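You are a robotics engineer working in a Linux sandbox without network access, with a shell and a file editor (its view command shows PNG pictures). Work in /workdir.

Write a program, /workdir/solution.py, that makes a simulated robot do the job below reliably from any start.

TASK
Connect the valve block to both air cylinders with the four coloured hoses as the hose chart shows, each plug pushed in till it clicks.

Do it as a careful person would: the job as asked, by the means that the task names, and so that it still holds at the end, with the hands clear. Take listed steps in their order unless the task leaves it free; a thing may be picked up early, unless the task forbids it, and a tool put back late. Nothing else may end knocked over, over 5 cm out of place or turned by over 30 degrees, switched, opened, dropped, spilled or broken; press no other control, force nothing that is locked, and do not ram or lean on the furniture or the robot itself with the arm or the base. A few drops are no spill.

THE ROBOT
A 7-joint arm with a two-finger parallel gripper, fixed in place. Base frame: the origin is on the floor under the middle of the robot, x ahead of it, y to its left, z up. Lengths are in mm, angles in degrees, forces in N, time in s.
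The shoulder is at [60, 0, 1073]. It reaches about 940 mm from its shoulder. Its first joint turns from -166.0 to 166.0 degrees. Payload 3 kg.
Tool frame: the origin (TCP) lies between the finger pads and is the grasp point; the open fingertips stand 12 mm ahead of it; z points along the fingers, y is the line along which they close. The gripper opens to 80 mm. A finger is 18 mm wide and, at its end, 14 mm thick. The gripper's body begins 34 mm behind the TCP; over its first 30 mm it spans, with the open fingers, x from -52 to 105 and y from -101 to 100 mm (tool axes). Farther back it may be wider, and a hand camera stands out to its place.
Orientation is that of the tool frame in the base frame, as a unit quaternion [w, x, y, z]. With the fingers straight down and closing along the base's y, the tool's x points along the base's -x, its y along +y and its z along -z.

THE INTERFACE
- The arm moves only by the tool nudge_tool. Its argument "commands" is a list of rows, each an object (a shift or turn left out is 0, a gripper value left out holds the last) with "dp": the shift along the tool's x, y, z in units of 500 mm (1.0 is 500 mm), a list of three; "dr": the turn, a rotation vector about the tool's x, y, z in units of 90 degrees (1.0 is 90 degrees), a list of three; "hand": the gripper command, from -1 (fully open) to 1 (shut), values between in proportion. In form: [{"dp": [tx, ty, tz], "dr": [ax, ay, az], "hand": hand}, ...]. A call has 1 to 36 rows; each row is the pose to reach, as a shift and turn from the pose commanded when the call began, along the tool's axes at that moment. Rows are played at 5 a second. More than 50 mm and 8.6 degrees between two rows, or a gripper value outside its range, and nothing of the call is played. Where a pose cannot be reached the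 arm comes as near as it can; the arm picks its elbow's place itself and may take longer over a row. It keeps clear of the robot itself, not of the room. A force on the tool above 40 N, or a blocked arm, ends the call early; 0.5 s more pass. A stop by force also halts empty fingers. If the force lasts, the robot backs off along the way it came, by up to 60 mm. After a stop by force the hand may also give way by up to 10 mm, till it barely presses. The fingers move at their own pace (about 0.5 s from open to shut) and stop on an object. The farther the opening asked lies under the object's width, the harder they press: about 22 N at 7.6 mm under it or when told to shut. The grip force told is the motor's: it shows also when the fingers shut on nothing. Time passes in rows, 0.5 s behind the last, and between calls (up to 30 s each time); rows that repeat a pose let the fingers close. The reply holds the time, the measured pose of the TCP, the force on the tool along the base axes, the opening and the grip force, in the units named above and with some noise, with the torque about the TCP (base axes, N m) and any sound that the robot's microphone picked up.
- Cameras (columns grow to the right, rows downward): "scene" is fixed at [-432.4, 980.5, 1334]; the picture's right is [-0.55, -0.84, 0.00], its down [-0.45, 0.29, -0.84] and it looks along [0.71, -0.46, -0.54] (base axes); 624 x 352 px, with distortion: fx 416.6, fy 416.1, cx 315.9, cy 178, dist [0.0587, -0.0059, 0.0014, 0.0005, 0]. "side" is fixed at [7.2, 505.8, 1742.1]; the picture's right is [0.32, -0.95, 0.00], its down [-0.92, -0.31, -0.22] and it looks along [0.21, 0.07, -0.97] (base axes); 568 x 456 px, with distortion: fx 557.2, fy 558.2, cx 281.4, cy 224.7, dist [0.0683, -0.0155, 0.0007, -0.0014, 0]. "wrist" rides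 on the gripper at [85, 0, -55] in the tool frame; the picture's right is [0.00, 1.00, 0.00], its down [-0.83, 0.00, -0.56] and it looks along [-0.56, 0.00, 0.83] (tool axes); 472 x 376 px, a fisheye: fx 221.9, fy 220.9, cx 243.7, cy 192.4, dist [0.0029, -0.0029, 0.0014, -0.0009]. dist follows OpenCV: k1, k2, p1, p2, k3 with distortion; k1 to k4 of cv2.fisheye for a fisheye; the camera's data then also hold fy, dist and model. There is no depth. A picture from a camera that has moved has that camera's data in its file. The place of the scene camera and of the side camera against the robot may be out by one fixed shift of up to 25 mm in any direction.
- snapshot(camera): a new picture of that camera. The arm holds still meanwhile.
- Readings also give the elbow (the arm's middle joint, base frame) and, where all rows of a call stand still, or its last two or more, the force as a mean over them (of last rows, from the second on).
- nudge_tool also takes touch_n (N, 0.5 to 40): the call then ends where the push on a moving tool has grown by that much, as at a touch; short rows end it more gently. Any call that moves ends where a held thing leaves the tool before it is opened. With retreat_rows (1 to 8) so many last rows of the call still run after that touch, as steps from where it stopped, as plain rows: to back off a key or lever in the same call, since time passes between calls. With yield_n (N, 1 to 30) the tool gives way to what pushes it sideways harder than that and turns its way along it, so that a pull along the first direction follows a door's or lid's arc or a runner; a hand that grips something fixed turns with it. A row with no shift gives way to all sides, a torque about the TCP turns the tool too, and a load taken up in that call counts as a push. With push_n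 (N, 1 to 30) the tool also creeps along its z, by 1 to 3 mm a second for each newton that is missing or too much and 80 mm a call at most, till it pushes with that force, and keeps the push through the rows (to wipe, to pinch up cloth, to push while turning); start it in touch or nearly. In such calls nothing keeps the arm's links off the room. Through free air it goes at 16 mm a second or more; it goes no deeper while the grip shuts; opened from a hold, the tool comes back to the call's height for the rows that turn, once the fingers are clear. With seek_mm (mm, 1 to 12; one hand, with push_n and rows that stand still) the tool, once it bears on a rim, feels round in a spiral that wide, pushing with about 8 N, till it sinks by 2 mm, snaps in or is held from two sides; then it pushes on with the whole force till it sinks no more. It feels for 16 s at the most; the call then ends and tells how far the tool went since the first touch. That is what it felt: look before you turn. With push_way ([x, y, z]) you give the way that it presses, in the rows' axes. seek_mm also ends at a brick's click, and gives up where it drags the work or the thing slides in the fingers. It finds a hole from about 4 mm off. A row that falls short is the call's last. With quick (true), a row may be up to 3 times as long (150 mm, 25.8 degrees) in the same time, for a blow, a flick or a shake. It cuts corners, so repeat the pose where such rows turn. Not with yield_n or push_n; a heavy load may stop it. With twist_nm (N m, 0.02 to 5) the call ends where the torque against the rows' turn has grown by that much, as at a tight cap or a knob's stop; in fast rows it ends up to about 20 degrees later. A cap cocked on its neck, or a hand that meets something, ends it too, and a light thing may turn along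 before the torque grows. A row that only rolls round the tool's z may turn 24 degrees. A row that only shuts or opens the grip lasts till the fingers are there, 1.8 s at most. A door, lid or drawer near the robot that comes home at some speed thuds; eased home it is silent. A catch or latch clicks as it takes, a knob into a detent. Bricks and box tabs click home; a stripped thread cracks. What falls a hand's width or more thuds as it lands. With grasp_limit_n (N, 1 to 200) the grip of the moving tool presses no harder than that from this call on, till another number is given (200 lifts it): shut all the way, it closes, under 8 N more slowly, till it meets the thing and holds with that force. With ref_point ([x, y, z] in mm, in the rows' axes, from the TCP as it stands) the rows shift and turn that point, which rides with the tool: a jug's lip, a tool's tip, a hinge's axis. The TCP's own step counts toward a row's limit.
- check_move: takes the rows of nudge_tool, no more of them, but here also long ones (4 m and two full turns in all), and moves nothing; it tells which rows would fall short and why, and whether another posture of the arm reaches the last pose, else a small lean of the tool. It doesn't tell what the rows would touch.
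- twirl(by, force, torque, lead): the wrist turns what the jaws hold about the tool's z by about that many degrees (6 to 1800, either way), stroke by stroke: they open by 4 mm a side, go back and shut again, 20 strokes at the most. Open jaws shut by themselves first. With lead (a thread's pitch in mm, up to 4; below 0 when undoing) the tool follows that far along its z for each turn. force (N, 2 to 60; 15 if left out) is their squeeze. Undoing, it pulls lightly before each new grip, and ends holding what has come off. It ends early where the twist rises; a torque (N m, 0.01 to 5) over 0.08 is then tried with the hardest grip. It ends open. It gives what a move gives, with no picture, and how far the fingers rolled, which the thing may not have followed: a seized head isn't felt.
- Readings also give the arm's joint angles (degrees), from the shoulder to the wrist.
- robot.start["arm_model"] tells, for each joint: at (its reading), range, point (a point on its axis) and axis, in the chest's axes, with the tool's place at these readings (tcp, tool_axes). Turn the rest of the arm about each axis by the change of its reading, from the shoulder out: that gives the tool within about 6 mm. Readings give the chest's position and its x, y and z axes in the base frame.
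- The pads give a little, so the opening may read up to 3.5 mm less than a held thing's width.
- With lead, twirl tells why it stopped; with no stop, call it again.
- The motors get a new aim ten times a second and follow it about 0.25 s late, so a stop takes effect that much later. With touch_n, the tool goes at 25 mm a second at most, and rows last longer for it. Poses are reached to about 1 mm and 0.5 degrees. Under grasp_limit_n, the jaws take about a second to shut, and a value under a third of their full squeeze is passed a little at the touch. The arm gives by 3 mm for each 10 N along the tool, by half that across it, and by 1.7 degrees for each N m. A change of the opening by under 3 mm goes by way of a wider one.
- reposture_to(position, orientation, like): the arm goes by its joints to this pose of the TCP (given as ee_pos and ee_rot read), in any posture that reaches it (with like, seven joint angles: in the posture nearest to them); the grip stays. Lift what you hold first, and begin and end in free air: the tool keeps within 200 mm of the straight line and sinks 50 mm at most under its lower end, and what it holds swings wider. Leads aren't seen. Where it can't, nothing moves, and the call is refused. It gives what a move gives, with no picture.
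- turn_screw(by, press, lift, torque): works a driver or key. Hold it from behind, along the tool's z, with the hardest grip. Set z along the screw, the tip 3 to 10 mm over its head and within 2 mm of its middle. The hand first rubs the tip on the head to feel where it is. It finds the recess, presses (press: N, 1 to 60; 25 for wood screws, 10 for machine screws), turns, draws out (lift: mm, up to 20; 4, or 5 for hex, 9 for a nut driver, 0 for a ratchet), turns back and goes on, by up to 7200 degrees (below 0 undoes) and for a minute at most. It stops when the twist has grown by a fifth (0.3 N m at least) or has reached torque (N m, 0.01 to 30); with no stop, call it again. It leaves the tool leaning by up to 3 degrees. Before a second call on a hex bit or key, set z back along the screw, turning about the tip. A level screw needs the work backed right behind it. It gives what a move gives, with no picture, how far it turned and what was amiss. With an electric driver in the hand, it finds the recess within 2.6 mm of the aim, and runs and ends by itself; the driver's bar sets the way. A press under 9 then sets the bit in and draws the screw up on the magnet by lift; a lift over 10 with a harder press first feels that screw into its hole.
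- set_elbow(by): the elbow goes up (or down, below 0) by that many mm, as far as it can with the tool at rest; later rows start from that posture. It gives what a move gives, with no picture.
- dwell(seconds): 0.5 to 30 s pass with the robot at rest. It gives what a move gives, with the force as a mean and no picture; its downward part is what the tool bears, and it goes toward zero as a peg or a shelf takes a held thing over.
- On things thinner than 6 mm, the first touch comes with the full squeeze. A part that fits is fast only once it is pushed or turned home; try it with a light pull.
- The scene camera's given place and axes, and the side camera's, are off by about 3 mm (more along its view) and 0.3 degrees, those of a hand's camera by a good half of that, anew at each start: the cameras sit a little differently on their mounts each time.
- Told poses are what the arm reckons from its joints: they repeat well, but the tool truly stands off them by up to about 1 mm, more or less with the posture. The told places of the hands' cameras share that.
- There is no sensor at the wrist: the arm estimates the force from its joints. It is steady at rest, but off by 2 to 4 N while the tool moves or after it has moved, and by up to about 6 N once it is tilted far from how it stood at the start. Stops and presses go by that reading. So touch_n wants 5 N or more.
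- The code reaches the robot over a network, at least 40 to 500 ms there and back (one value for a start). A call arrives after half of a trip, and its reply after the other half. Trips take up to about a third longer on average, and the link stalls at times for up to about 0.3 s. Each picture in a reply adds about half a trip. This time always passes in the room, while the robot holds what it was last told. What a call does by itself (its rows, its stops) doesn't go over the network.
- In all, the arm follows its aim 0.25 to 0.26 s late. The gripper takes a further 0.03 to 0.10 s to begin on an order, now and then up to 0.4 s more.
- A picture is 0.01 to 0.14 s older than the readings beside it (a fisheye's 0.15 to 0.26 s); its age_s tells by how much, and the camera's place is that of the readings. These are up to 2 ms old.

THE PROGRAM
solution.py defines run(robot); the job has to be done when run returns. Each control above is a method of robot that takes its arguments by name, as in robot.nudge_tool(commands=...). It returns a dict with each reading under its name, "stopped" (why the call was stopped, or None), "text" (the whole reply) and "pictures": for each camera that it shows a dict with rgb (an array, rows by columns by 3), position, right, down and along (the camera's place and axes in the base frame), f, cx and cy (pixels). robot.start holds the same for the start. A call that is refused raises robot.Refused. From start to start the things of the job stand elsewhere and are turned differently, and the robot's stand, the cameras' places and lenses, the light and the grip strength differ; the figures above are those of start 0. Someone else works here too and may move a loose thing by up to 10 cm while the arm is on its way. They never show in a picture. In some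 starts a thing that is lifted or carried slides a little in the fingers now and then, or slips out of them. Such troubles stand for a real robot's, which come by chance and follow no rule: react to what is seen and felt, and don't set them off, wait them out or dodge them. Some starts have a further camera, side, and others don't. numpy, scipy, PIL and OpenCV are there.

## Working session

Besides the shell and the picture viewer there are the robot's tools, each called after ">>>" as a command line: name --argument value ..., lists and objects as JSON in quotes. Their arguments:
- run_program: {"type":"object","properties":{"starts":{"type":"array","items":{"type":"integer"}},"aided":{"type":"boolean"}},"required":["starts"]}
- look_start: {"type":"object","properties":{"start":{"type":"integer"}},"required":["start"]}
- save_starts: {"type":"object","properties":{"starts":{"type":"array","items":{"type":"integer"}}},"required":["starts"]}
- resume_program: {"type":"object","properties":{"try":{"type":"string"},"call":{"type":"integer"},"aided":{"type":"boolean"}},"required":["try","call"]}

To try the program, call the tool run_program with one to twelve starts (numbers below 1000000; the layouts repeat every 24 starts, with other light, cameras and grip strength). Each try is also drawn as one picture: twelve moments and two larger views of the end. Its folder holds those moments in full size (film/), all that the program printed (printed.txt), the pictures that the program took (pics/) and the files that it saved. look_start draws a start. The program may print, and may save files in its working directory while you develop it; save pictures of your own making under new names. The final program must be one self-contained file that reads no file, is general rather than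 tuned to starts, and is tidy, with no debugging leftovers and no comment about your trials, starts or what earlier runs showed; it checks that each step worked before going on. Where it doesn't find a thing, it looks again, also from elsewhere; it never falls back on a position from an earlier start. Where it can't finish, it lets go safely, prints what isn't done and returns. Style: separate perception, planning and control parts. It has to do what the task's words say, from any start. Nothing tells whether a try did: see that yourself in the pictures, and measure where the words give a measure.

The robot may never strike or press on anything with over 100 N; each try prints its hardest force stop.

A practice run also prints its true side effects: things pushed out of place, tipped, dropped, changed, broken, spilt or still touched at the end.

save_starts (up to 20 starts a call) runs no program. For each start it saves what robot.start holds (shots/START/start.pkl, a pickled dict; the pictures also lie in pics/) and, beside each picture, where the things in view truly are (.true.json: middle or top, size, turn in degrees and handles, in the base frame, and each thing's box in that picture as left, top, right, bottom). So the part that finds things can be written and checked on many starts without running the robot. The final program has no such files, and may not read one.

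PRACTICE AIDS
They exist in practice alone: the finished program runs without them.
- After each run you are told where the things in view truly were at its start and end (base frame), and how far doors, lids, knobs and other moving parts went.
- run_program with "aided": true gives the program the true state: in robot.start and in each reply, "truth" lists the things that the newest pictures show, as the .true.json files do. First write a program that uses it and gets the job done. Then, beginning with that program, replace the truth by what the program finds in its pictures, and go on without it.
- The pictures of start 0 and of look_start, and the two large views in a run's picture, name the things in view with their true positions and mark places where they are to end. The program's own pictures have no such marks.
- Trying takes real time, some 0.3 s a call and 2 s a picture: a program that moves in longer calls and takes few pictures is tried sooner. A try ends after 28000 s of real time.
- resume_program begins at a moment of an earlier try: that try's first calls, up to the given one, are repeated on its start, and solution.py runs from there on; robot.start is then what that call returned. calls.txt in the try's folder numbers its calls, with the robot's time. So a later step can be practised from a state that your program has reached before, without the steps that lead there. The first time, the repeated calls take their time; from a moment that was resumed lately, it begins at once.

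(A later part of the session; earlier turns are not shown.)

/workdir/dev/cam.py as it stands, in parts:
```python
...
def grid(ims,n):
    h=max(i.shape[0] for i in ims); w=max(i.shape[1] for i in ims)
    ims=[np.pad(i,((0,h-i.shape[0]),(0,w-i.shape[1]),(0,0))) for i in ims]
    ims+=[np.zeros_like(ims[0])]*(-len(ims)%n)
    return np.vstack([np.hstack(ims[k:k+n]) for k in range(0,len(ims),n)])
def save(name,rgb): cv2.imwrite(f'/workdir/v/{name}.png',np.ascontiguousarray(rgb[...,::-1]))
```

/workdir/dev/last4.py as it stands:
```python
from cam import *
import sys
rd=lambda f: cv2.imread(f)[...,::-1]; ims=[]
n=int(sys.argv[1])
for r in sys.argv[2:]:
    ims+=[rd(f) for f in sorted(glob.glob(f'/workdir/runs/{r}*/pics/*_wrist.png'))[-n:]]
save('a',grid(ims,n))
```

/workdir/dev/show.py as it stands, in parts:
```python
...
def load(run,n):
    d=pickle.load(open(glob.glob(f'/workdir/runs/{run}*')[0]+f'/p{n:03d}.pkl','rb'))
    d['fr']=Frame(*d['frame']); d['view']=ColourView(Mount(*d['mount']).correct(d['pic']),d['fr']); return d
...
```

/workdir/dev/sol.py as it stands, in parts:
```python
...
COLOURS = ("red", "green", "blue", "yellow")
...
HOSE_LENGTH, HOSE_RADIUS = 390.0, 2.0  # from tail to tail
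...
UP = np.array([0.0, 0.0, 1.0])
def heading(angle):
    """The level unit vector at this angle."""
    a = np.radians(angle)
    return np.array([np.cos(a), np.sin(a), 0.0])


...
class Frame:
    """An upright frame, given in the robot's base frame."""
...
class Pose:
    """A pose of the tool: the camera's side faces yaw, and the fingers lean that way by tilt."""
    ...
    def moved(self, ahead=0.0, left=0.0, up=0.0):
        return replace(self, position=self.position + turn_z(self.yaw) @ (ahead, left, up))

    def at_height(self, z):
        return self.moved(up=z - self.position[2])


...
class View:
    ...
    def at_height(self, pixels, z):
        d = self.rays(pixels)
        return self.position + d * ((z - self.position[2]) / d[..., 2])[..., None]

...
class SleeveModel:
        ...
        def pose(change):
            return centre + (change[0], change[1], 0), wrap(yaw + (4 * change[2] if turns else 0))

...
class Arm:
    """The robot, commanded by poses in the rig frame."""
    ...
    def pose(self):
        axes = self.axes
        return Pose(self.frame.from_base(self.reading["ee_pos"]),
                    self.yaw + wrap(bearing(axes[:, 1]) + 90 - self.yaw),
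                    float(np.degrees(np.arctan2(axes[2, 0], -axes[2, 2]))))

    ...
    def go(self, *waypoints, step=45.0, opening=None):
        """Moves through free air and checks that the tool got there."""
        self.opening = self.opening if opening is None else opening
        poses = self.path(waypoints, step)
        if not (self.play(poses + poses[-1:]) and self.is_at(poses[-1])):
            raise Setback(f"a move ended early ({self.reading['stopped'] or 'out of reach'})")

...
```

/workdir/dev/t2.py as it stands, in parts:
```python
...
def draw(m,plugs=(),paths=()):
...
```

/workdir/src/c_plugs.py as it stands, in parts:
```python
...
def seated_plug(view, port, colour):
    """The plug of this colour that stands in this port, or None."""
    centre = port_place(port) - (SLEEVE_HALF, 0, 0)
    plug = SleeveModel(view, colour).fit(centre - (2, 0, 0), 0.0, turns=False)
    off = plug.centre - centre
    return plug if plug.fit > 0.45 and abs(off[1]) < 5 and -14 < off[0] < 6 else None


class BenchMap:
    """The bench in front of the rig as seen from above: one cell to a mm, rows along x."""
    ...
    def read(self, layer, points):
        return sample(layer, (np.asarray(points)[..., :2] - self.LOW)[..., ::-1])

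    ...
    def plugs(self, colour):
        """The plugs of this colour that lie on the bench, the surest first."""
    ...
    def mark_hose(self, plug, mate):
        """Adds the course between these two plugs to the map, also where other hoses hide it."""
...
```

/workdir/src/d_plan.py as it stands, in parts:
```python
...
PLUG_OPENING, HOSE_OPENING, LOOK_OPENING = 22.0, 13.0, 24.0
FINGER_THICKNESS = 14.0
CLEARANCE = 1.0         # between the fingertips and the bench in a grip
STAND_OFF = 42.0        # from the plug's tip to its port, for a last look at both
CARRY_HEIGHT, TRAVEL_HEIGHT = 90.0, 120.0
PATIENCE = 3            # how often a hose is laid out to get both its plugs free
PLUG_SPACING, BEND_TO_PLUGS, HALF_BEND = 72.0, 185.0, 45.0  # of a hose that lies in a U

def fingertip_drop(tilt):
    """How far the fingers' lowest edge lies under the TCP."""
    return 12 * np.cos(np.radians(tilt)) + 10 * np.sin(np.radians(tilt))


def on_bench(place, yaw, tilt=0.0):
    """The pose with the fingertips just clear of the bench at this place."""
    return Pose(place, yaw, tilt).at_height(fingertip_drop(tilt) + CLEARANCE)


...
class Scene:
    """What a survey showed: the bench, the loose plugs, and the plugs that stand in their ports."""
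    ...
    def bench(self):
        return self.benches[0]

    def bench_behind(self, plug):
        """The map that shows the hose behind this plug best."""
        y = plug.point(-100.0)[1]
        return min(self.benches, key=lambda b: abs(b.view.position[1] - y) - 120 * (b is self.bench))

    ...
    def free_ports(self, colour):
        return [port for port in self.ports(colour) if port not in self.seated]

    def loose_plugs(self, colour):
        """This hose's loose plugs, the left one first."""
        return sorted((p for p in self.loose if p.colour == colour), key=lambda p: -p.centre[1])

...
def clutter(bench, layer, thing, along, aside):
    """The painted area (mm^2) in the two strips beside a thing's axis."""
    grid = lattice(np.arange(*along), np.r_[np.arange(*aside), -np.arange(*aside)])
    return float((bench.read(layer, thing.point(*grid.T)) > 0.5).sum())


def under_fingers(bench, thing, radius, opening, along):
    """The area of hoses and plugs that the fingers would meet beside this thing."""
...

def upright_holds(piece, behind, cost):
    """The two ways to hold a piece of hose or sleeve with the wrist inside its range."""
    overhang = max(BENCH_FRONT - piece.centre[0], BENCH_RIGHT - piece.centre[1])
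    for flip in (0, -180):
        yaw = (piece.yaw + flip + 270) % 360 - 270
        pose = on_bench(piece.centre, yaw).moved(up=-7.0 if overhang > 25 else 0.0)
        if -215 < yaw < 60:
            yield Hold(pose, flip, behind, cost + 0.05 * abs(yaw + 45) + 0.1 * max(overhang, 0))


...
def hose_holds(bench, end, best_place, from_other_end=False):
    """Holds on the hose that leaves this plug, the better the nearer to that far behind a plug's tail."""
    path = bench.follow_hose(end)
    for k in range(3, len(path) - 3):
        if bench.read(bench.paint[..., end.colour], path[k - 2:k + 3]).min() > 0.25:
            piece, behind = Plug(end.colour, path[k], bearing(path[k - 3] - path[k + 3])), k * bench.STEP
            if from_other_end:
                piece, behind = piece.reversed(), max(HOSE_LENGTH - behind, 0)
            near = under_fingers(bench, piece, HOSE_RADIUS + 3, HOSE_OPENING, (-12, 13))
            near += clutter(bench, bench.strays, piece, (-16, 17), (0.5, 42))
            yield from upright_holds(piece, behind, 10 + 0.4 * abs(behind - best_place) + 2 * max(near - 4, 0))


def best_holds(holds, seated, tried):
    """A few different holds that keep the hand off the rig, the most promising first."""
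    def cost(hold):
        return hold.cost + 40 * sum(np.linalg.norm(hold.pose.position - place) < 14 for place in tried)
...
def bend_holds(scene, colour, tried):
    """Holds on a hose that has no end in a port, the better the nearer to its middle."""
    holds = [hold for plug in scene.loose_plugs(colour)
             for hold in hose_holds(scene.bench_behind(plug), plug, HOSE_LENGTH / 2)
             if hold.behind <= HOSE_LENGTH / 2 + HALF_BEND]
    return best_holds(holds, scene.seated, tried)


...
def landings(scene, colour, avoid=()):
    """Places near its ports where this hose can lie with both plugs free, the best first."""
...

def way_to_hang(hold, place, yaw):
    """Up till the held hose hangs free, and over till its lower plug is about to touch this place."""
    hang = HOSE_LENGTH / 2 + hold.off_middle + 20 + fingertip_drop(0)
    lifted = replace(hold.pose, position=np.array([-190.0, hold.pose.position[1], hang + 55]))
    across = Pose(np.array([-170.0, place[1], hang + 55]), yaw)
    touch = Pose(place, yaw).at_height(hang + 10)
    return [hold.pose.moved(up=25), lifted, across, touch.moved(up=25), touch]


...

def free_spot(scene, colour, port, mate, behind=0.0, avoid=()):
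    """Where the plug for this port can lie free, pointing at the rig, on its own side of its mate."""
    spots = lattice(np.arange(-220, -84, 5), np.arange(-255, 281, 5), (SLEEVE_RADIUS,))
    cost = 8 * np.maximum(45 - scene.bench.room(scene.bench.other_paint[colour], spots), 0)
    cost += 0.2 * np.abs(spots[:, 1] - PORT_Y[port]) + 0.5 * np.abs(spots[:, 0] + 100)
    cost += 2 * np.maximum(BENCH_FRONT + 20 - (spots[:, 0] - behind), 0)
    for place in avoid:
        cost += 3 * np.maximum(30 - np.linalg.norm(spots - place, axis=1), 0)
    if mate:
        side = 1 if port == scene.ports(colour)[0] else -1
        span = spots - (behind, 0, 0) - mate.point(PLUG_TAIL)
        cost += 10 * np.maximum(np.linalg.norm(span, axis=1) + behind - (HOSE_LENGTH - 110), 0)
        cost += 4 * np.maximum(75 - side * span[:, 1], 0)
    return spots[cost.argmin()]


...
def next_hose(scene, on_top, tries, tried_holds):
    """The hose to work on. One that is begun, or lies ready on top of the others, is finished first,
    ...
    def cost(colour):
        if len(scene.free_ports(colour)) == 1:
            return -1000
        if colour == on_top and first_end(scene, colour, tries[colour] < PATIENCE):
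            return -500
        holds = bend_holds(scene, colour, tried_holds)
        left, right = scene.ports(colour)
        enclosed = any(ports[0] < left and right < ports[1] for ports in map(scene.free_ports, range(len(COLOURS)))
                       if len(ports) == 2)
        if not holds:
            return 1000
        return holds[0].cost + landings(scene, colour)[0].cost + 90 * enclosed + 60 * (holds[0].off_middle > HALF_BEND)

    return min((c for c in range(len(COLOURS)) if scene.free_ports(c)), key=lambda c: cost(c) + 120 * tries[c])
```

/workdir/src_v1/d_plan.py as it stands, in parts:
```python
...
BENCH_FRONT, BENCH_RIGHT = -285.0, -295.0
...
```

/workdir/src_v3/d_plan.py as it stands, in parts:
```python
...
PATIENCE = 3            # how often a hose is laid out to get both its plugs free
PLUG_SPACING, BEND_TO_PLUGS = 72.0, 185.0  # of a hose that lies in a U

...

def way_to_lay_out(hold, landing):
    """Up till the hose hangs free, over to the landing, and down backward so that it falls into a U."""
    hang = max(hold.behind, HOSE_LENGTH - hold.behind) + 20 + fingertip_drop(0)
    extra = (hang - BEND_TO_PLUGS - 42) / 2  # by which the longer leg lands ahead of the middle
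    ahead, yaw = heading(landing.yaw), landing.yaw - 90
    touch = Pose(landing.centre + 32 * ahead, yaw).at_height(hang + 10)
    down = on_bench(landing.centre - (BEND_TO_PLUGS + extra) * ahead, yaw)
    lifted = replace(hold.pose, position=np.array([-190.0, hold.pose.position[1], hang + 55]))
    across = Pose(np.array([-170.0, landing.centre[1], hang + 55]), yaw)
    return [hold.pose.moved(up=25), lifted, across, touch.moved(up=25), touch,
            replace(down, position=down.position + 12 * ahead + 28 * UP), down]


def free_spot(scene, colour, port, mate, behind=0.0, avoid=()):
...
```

View /workdir/v/a.png

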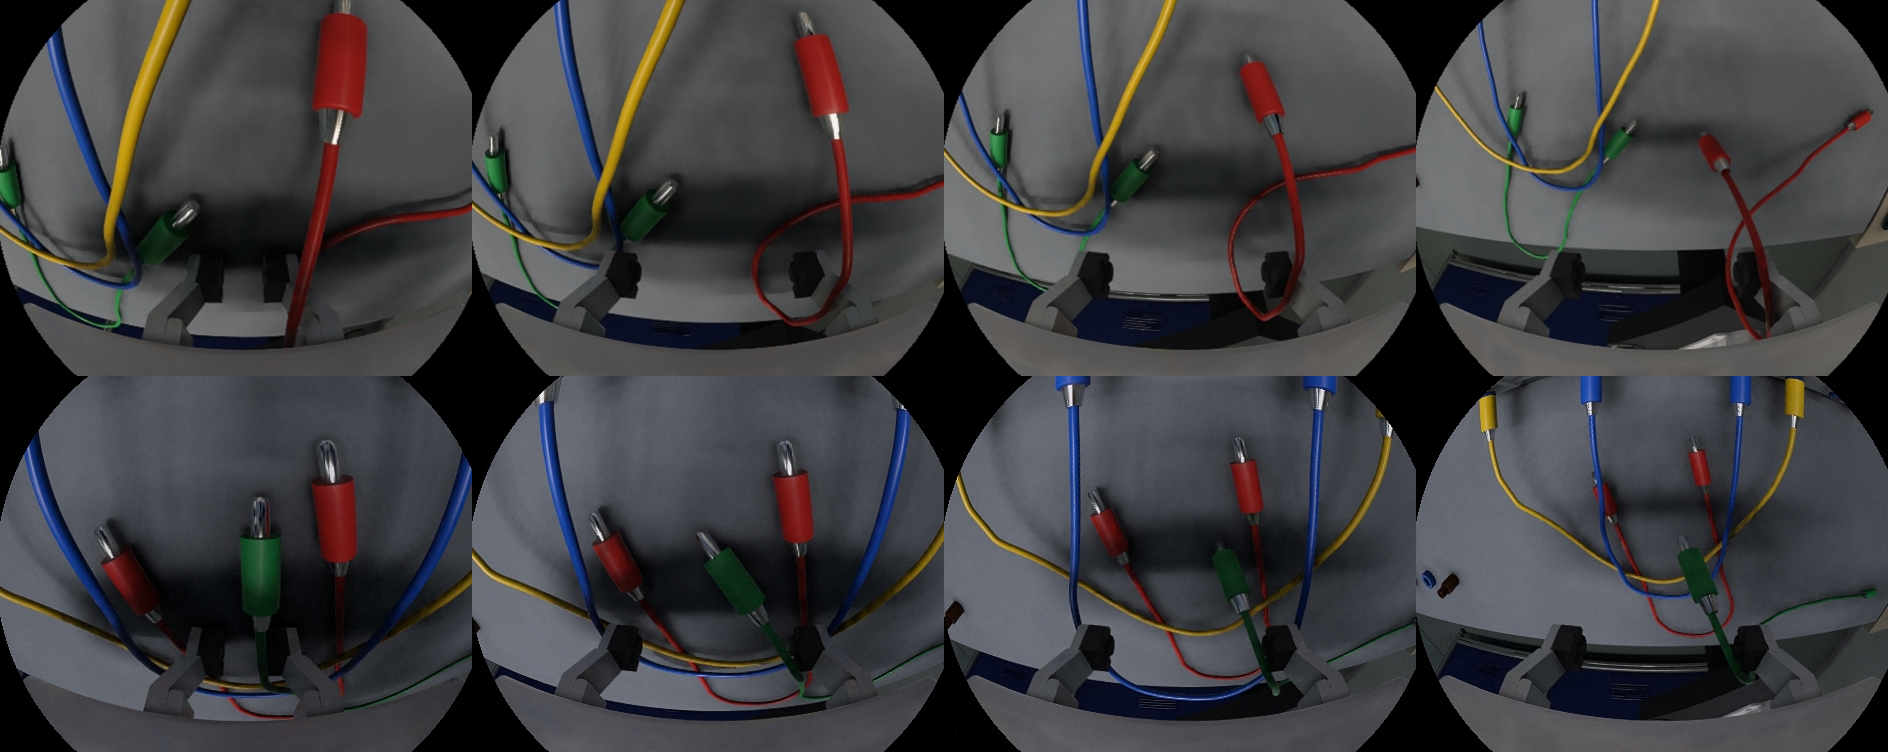

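```bash
cd /workdir; cat dev/sol.py > solution.py; cat >> solution.py <<'P'


def run(robot):
    arm = Arm(robot); arm.frame = Frame(np.array([400.0, 600.4, 740.0]), 45.0); arm.opening = 19.0; arm.yaw = 0.0
    def shot():
        robot.snapshot(camera="wrist")
    def roll(a):
        n = int(abs(a) / 7.5) + 1
        arm.reading = robot.nudge_tool(commands=[{"dr": [a / 90 * min(k, n) / n, 0, 0], "hand": -0.5} for k in range(1, n + 3)])
        print(arm.reading["stopped"], arm.reading["joint angles"])
    shot()
    arm.go(arm.pose.at_height(90), opening=60.0)
    roll(45); shot()
    roll(-90); shot()
    roll(45)
    arm.go(arm.pose.at_height(120)); shot()
P
```

```text
(no output)
```

>>> resume_program --try "029_start111" --call 153

```text
start 111: the program ran to its end; ended at 315 s after 9 calls; force stops 0; side effects: ah red hose is still touched; picture: runs/034_start111/film.png
truly, at the start (base frame, mm): red air hose middle [143.0, 587.0, 743.0]; red plug middle [149.0, 712.0, 746.0], turned -24.0 degrees; red plug middle [226.0, 678.0, 747.0], turned -22.0 degrees; green air hose middle [158.0, 571.0, 745.0]; green plug middle [271.0, 637.0, 746.0], turned -75.0 degrees; green plug middle [276.0, 525.0, 746.0], turned -92.0 degrees; blue air hose middle [345.0, 437.0, 743.0]; blue plug middle [371.0, 558.0, 746.0], turned -32.0 degrees; blue plug middle [442.0, 514.0, 746.0], turned -32.0 degrees; yellow air hose middle [338.0, 330.0, 744.0]; yellow plug middle [433.0, 409.0, 746.0], turned -65.0 degrees; yellow plug middle [460.0, 332.0, 746.0], turned -71.0 degrees
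truly, at the end (base frame, mm): red air hose middle [289.0, 440.0, 813.0]; red plug middle [317.0, 496.0, 807.0], turned -122.0 degrees; red plug middle [418.0, 403.0, 747.0], turned 73.0 degrees; green air hose middle [132.0, 539.0, 743.0]; green plug middle [221.0, 611.0, 747.0], turned -72.0 degrees; green plug middle [266.0, 524.0, 747.0], turned -87.0 degrees; blue air hose middle [252.0, 584.0, 760.0]; blue plug middle [305.0, 694.0, 776.0], turned -45.0 degrees; blue plug middle [367.0, 631.0, 776.0], turned -45.0 degrees; yellow air hose middle [245.0, 602.0, 763.0]; yellow plug middle [248.0, 750.0, 776.0], turned -45.0 degrees; yellow plug middle [394.0, 605.0, 776.0], turned -45.0 degrees; worn collet middle [0.0, 750.0, 759.0], turned -45.0 degrees; hose chart middle [531.0, 806.0, 873.0], turned -61.0 degrees; new collet middle [134.0, 884.0, 759.0], turned -45.0 degrees
None [-22.7, 80.1, 68.5, 131.0, -58.1, 31.8, -144.3]
None [33.4, 47.9, 51.2, 108.5, -66.6, 91.4, -107.9]
None [-1.1, 51.0, 66.8, 125.9, -65.2, 51.7, -117.2]
```

>>> resume_program --try "029_start116" --call 162

```text
start 116: the program ran to its end; ended at 325 s after 9 calls; force stops 0; side effects: none; picture: runs/035_start116/film.png
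truly, at the start (base frame, mm): red air hose middle [197.0, 479.0, 745.0]; red plug middle [208.0, 600.0, 746.0], turned -19.0 degrees; red plug middle [283.0, 568.0, 746.0], turned -29.0 degrees; green air hose middle [197.0, 484.0, 744.0]; green plug middle [254.0, 592.0, 746.0], turned -47.0 degrees; green plug middle [318.0, 526.0, 746.0], turned -53.0 degrees; blue air hose middle [310.0, 373.0, 744.0]; blue plug middle [349.0, 484.0, 746.0], turned -45.0 degrees; blue plug middle [428.0, 434.0, 746.0], turned -48.0 degrees; yellow air hose middle [317.0, 368.0, 745.0]; yellow plug middle [389.0, 463.0, 746.0], turned -60.0 degrees; yellow plug middle [443.0, 395.0, 746.0], turned -59.0 degrees; teal work shirt middle [678.0, 75.0, 749.0], its own corners (two of the hem, then the upper outer ends) [[613.0, 282.0, 742.0], [604.0, 270.0, 752.0], [788.0, 239.0, 745.0], [809.0, 242.0, 749.0]], the middle of its top edge [467.0, 80.0, 761.0], 31% lying open
truly, at the end (base frame, mm): red air hose middle [188.0, 480.0, 743.0]; red plug middle [206.0, 600.0, 747.0], turned -29.0 degrees; red plug middle [275.0, 566.0, 747.0], turned -29.0 degrees; green air hose middle [226.0, 388.0, 746.0]; green plug middle [231.0, 556.0, 749.0], turned -13.0 degrees; green plug middle [373.0, 296.0, 747.0], turned -111.0 degrees; blue air hose middle [220.0, 545.0, 761.0]; blue plug middle [269.0, 658.0, 776.0], turned -45.0 degrees; blue plug middle [331.0, 596.0, 776.0], turned -45.0 degrees; yellow air hose middle [212.0, 568.0, 759.0]; yellow plug middle [212.0, 715.0, 776.0], turned -45.0 degrees; yellow plug middle [358.0, 569.0, 776.0], turned -45.0 degrees; worn collet middle [-36.0, 714.0, 759.0], turned -45.0 degrees; new collet middle [99.0, 849.0, 759.0], turned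 -45.0 degrees; hose chart middle [508.0, 752.0, 873.0], turned -56.0 degrees; thrust ring middle [-92.0, 771.0, 746.0], turned -45.0 degrees
None [-10.9, 81.6, 67.6, 127.2, -66.6, 26.9, -131.4]
None [44.7, 54.4, 50.7, 96.5, -64.6, 97.9, -106.1]
None [11.0, 54.8, 66.1, 119.1, -65.3, 55.4, -110.7]
```

```bash
cd /workdir/dev; python3 last4.py 4 034 035
```

```text
(no output)
```

View /workdir/v/a.png

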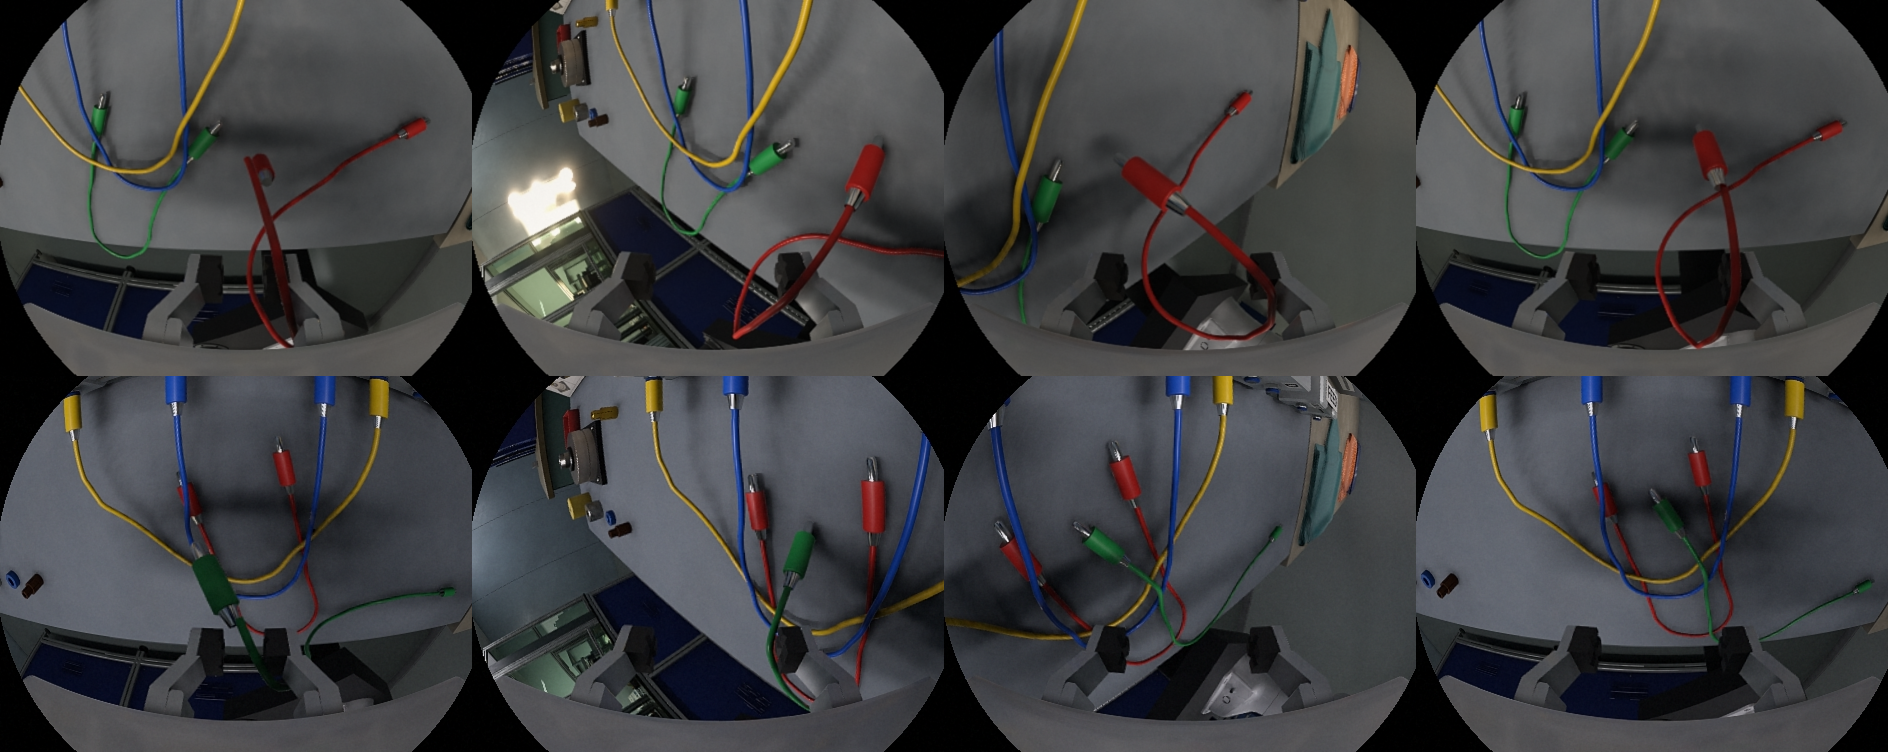

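```bash
cd /workdir; python3 - <<'P'
p='/workdir/src/d_plan.py'; s=open(p).read(); old=open('/workdir/src_v3/d_plan.py').read()
a=s.index("def way_to_hang("); b=s.index("def free_spot(")
s=s[:a]+'''def way_to_lay_out(hold, landing):
    """Up till the hose hangs free, over to the landing, and down backward so that it falls into a U."""
    hang = HOSE_LENGTH / 2 + hold.off_middle + 20 + fingertip_drop(0)
    ahead, yaw = heading(landing.yaw), landing.yaw - 90
    touch = Pose(landing.centre + 32 * ahead, yaw).at_height(hang + 10)
    down = on_bench(landing.centre - (BEND_TO_PLUGS + hold.off_middle / 2) * ahead, yaw)
    lifted = replace(hold.pose, position=np.array([-190.0, hold.pose.position[1], hang + 55]))
    across = Pose(np.array([-170.0, landing.centre[1], hang + 55]), yaw)
    return [hold.pose.moved(up=25), lifted, across, touch.moved(up=25), touch,
            replace(down, position=down.position + 12 * ahead + 28 * UP), down]


'''+s[b:]
s=s.replace("PLUG_SPACING, BEND_TO_PLUGS, HALF_BEND = 72.0, 185.0, 45.0","PLUG_SPACING, BEND_TO_PLUGS = 72.0, 185.0")
s=s.replace('''    """Holds on a hose that has no end in a port, the better the nearer to its middle."""
    holds = [hold for plug in scene.loose_plugs(colour)
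             for hold in hose_holds(scene.bench_behind(plug), plug, HOSE_LENGTH / 2)
             if hold.behind <= HOSE_LENGTH / 2 + HALF_BEND]
    return best_holds(holds, scene.seated, tried)
''','''    """Promising holds near the middle of a hose that has no end in a port."""
    holds = [hold for plug in scene.loose_plugs(colour)
             for hold in hose_holds(scene.bench_behind(plug), plug, HOSE_LENGTH / 2) if hold.off_middle < 65]
    return [hold for hold in best_holds(holds, scene.seated, tried) if hold.cost < 150]
''')
s=s.replace('''        if not holds:
            return 1000
        return holds[0].cost + landings(scene, colour)[0].cost + 90 * enclosed + 60 * (holds[0].off_middle > HALF_BEND)
''','''        return (holds[0].cost if holds else 400) + landings(scene, colour)[0].cost + 90 * enclosed
''')
s=s.replace('''def upright_holds(piece, behind, cost):
    """The two ways to hold a piece of hose or sleeve with the wrist inside its range."""
    overhang = max(BENCH_FRONT - piece.centre[0], BENCH_RIGHT - piece.centre[1])
    for flip in (0, -180):
        yaw = (piece.yaw + flip + 270) % 360 - 270
        pose = on_bench(piece.centre, yaw).moved(up=-7.0 if overhang > 25 else 0.0)
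''','''def upright_holds(piece, behind, cost, rise=0.0):
    """The two ways to hold a piece of hose or sleeve with the wrist inside its range."""
    overhang = max(BENCH_FRONT - piece.centre[0], BENCH_RIGHT - piece.centre[1])
    for flip in (0, -180):
        yaw = (piece.yaw + flip + 270) % 360 - 270
        pose = on_bench(piece.centre, yaw).moved(up=-7.0 if overhang > 25 and not rise else rise)
''')
s=s.replace('''            near = under_fingers(bench, piece, HOSE_RADIUS + 3, HOSE_OPENING, (-12, 13))
            near += clutter(bench, bench.strays, piece, (-16, 17), (0.5, 42))
            yield from upright_holds(piece, behind, 10 + 0.4 * abs(behind - best_place) + 2 * max(near - 4, 0))
''','''            near = under_fingers(bench, piece, HOSE_RADIUS + 3, HOSE_OPENING, (-12, 13))
            # Where it lies on another hose, the fingers stay over that one.
            on_another = clutter(bench, bench.other_paint[end.colour], piece, (-6, 7), (0.5, 2)) > 6
            near = 15 + max(near - 250, 0) if on_another else near
            near += clutter(bench, bench.strays, piece, (-16, 17), (0.5, 42))
            cost = 10 + 0.4 * abs(behind - best_place) + 2 * max(near - 4, 0)
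            yield from upright_holds(piece, behind, cost, OVER_A_HOSE if on_another else 0.0)
''')
s=s.replace('''CLEARANCE = 1.0         # between the fingertips and the bench in a grip
''','''CLEARANCE = 1.0         # between the fingertips and the bench in a grip
OVER_A_HOSE = 3.6       # how much higher the fingers take a hose that lies on another
''')
open(p,'w').write(s)

p='/workdir/src/c_plugs.py'; s=open(p).read()
open(p,'w').write(s)
P
cat > dev/t22.py <<'P'
from show import *
import re,time
ims=[]
for a in sys.argv[1:]:
    run,n=a.split(':'); n=int(n)
    d=load(run,n); v=d['view']
    wiring=[3,2,2,3,0,1,1,0]
    seated={p:q for p in range(8) if (q:=seated_plug(v,p,wiring[p]))}
    b=BenchMap(v,d['width'],seated)
    loose=[p for c in range(4) for p in b.plugs(c)[:2-sum(q.colour==c for q in seated.values())]]
    sc=Scene(wiring,[b],loose,seated)
    for c in range(4):
        if len(e:=sc.loose_plugs(c))==2: b.mark_hose(*e)
    im=draw(b,loose)[::-1,::-1].copy(); px=lambda p: tuple(int(round(v)) for v in (p[:2]-b.LOW)[::-1])
    print(run,n,'next',next_hose(sc,None,[0]*4,[]),end=' ')
    for c in range(4):
        H=bend_holds(sc,c,[]) if len(sc.free_ports(c))==2 else []
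        print(COLOURS[c][0],[f'{h.behind:.0f}c{h.cost:.0f}'+'^'*(h.pose.position[2]>14) for h in H[:3]],end=' ')
        if not H: continue
        h=H[0]; col=[(255,0,0),(0,255,0),(0,0,255),(255,255,0)][c]
        for s in (-1,1): cv2.polylines(im,[np.array([px(h.pose.moved(a_,s*l).position) for a_,l in ((-9,6.5),(9,6.5),(9,20.5),(-9,20.5))])],True,col,1)
    print()
    ims.append(im[::-1,::-1][20:396,50:750])
save('a',grid(ims,2))
P
sed -i 's/'"'"'^'"'"'\*(h.pose.position\[2\]>14)/'"'"'^'"'"'*int(h.pose.position[2]>14)/' dev/t22.py; dev/build.sh; cd dev; python3 t22.py 027_start140:5 029_start92:5 029_start116:29 028_start44:7 028_start44:34 029_start111:27 028_start63:5 027_start143:21
```

```text
027_start140 5 next 3 r ['172c44^', '176c144'] g [] b [] y ['196c35^', '180c40^', '184c40^'] 
029_start92 5 next 3 r ['172c44^', '156c51^', '156c53^'] g [] b [] y ['196c35^', '180c39^', '184c40^'] 
029_start116 29 next 0 r ['172c44^'] g [] b [] y [] 
028_start44 7 next 0 r ['172c44^', '172c132', '172c140'] g [] b [] y ['196c35^', '212c40^', '228c45^'] 
028_start44 34 next 3 r [] g [] b [] y ['196c35^', '212c40^', '180c41^'] 
029_start111 27 next 1 r [] g ['224c46^'] b [] y [] 
028_start63 5 next 2 r [] g ['228c47^'] b ['208c18', '224c26', '224c27'] y ['196c17', '196c18', '180c22'] 
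027_start143 21 next 0 r [] g [] b ['196c14', '192c16', '180c18'] y ['224c47^', '224c49^'] 
```

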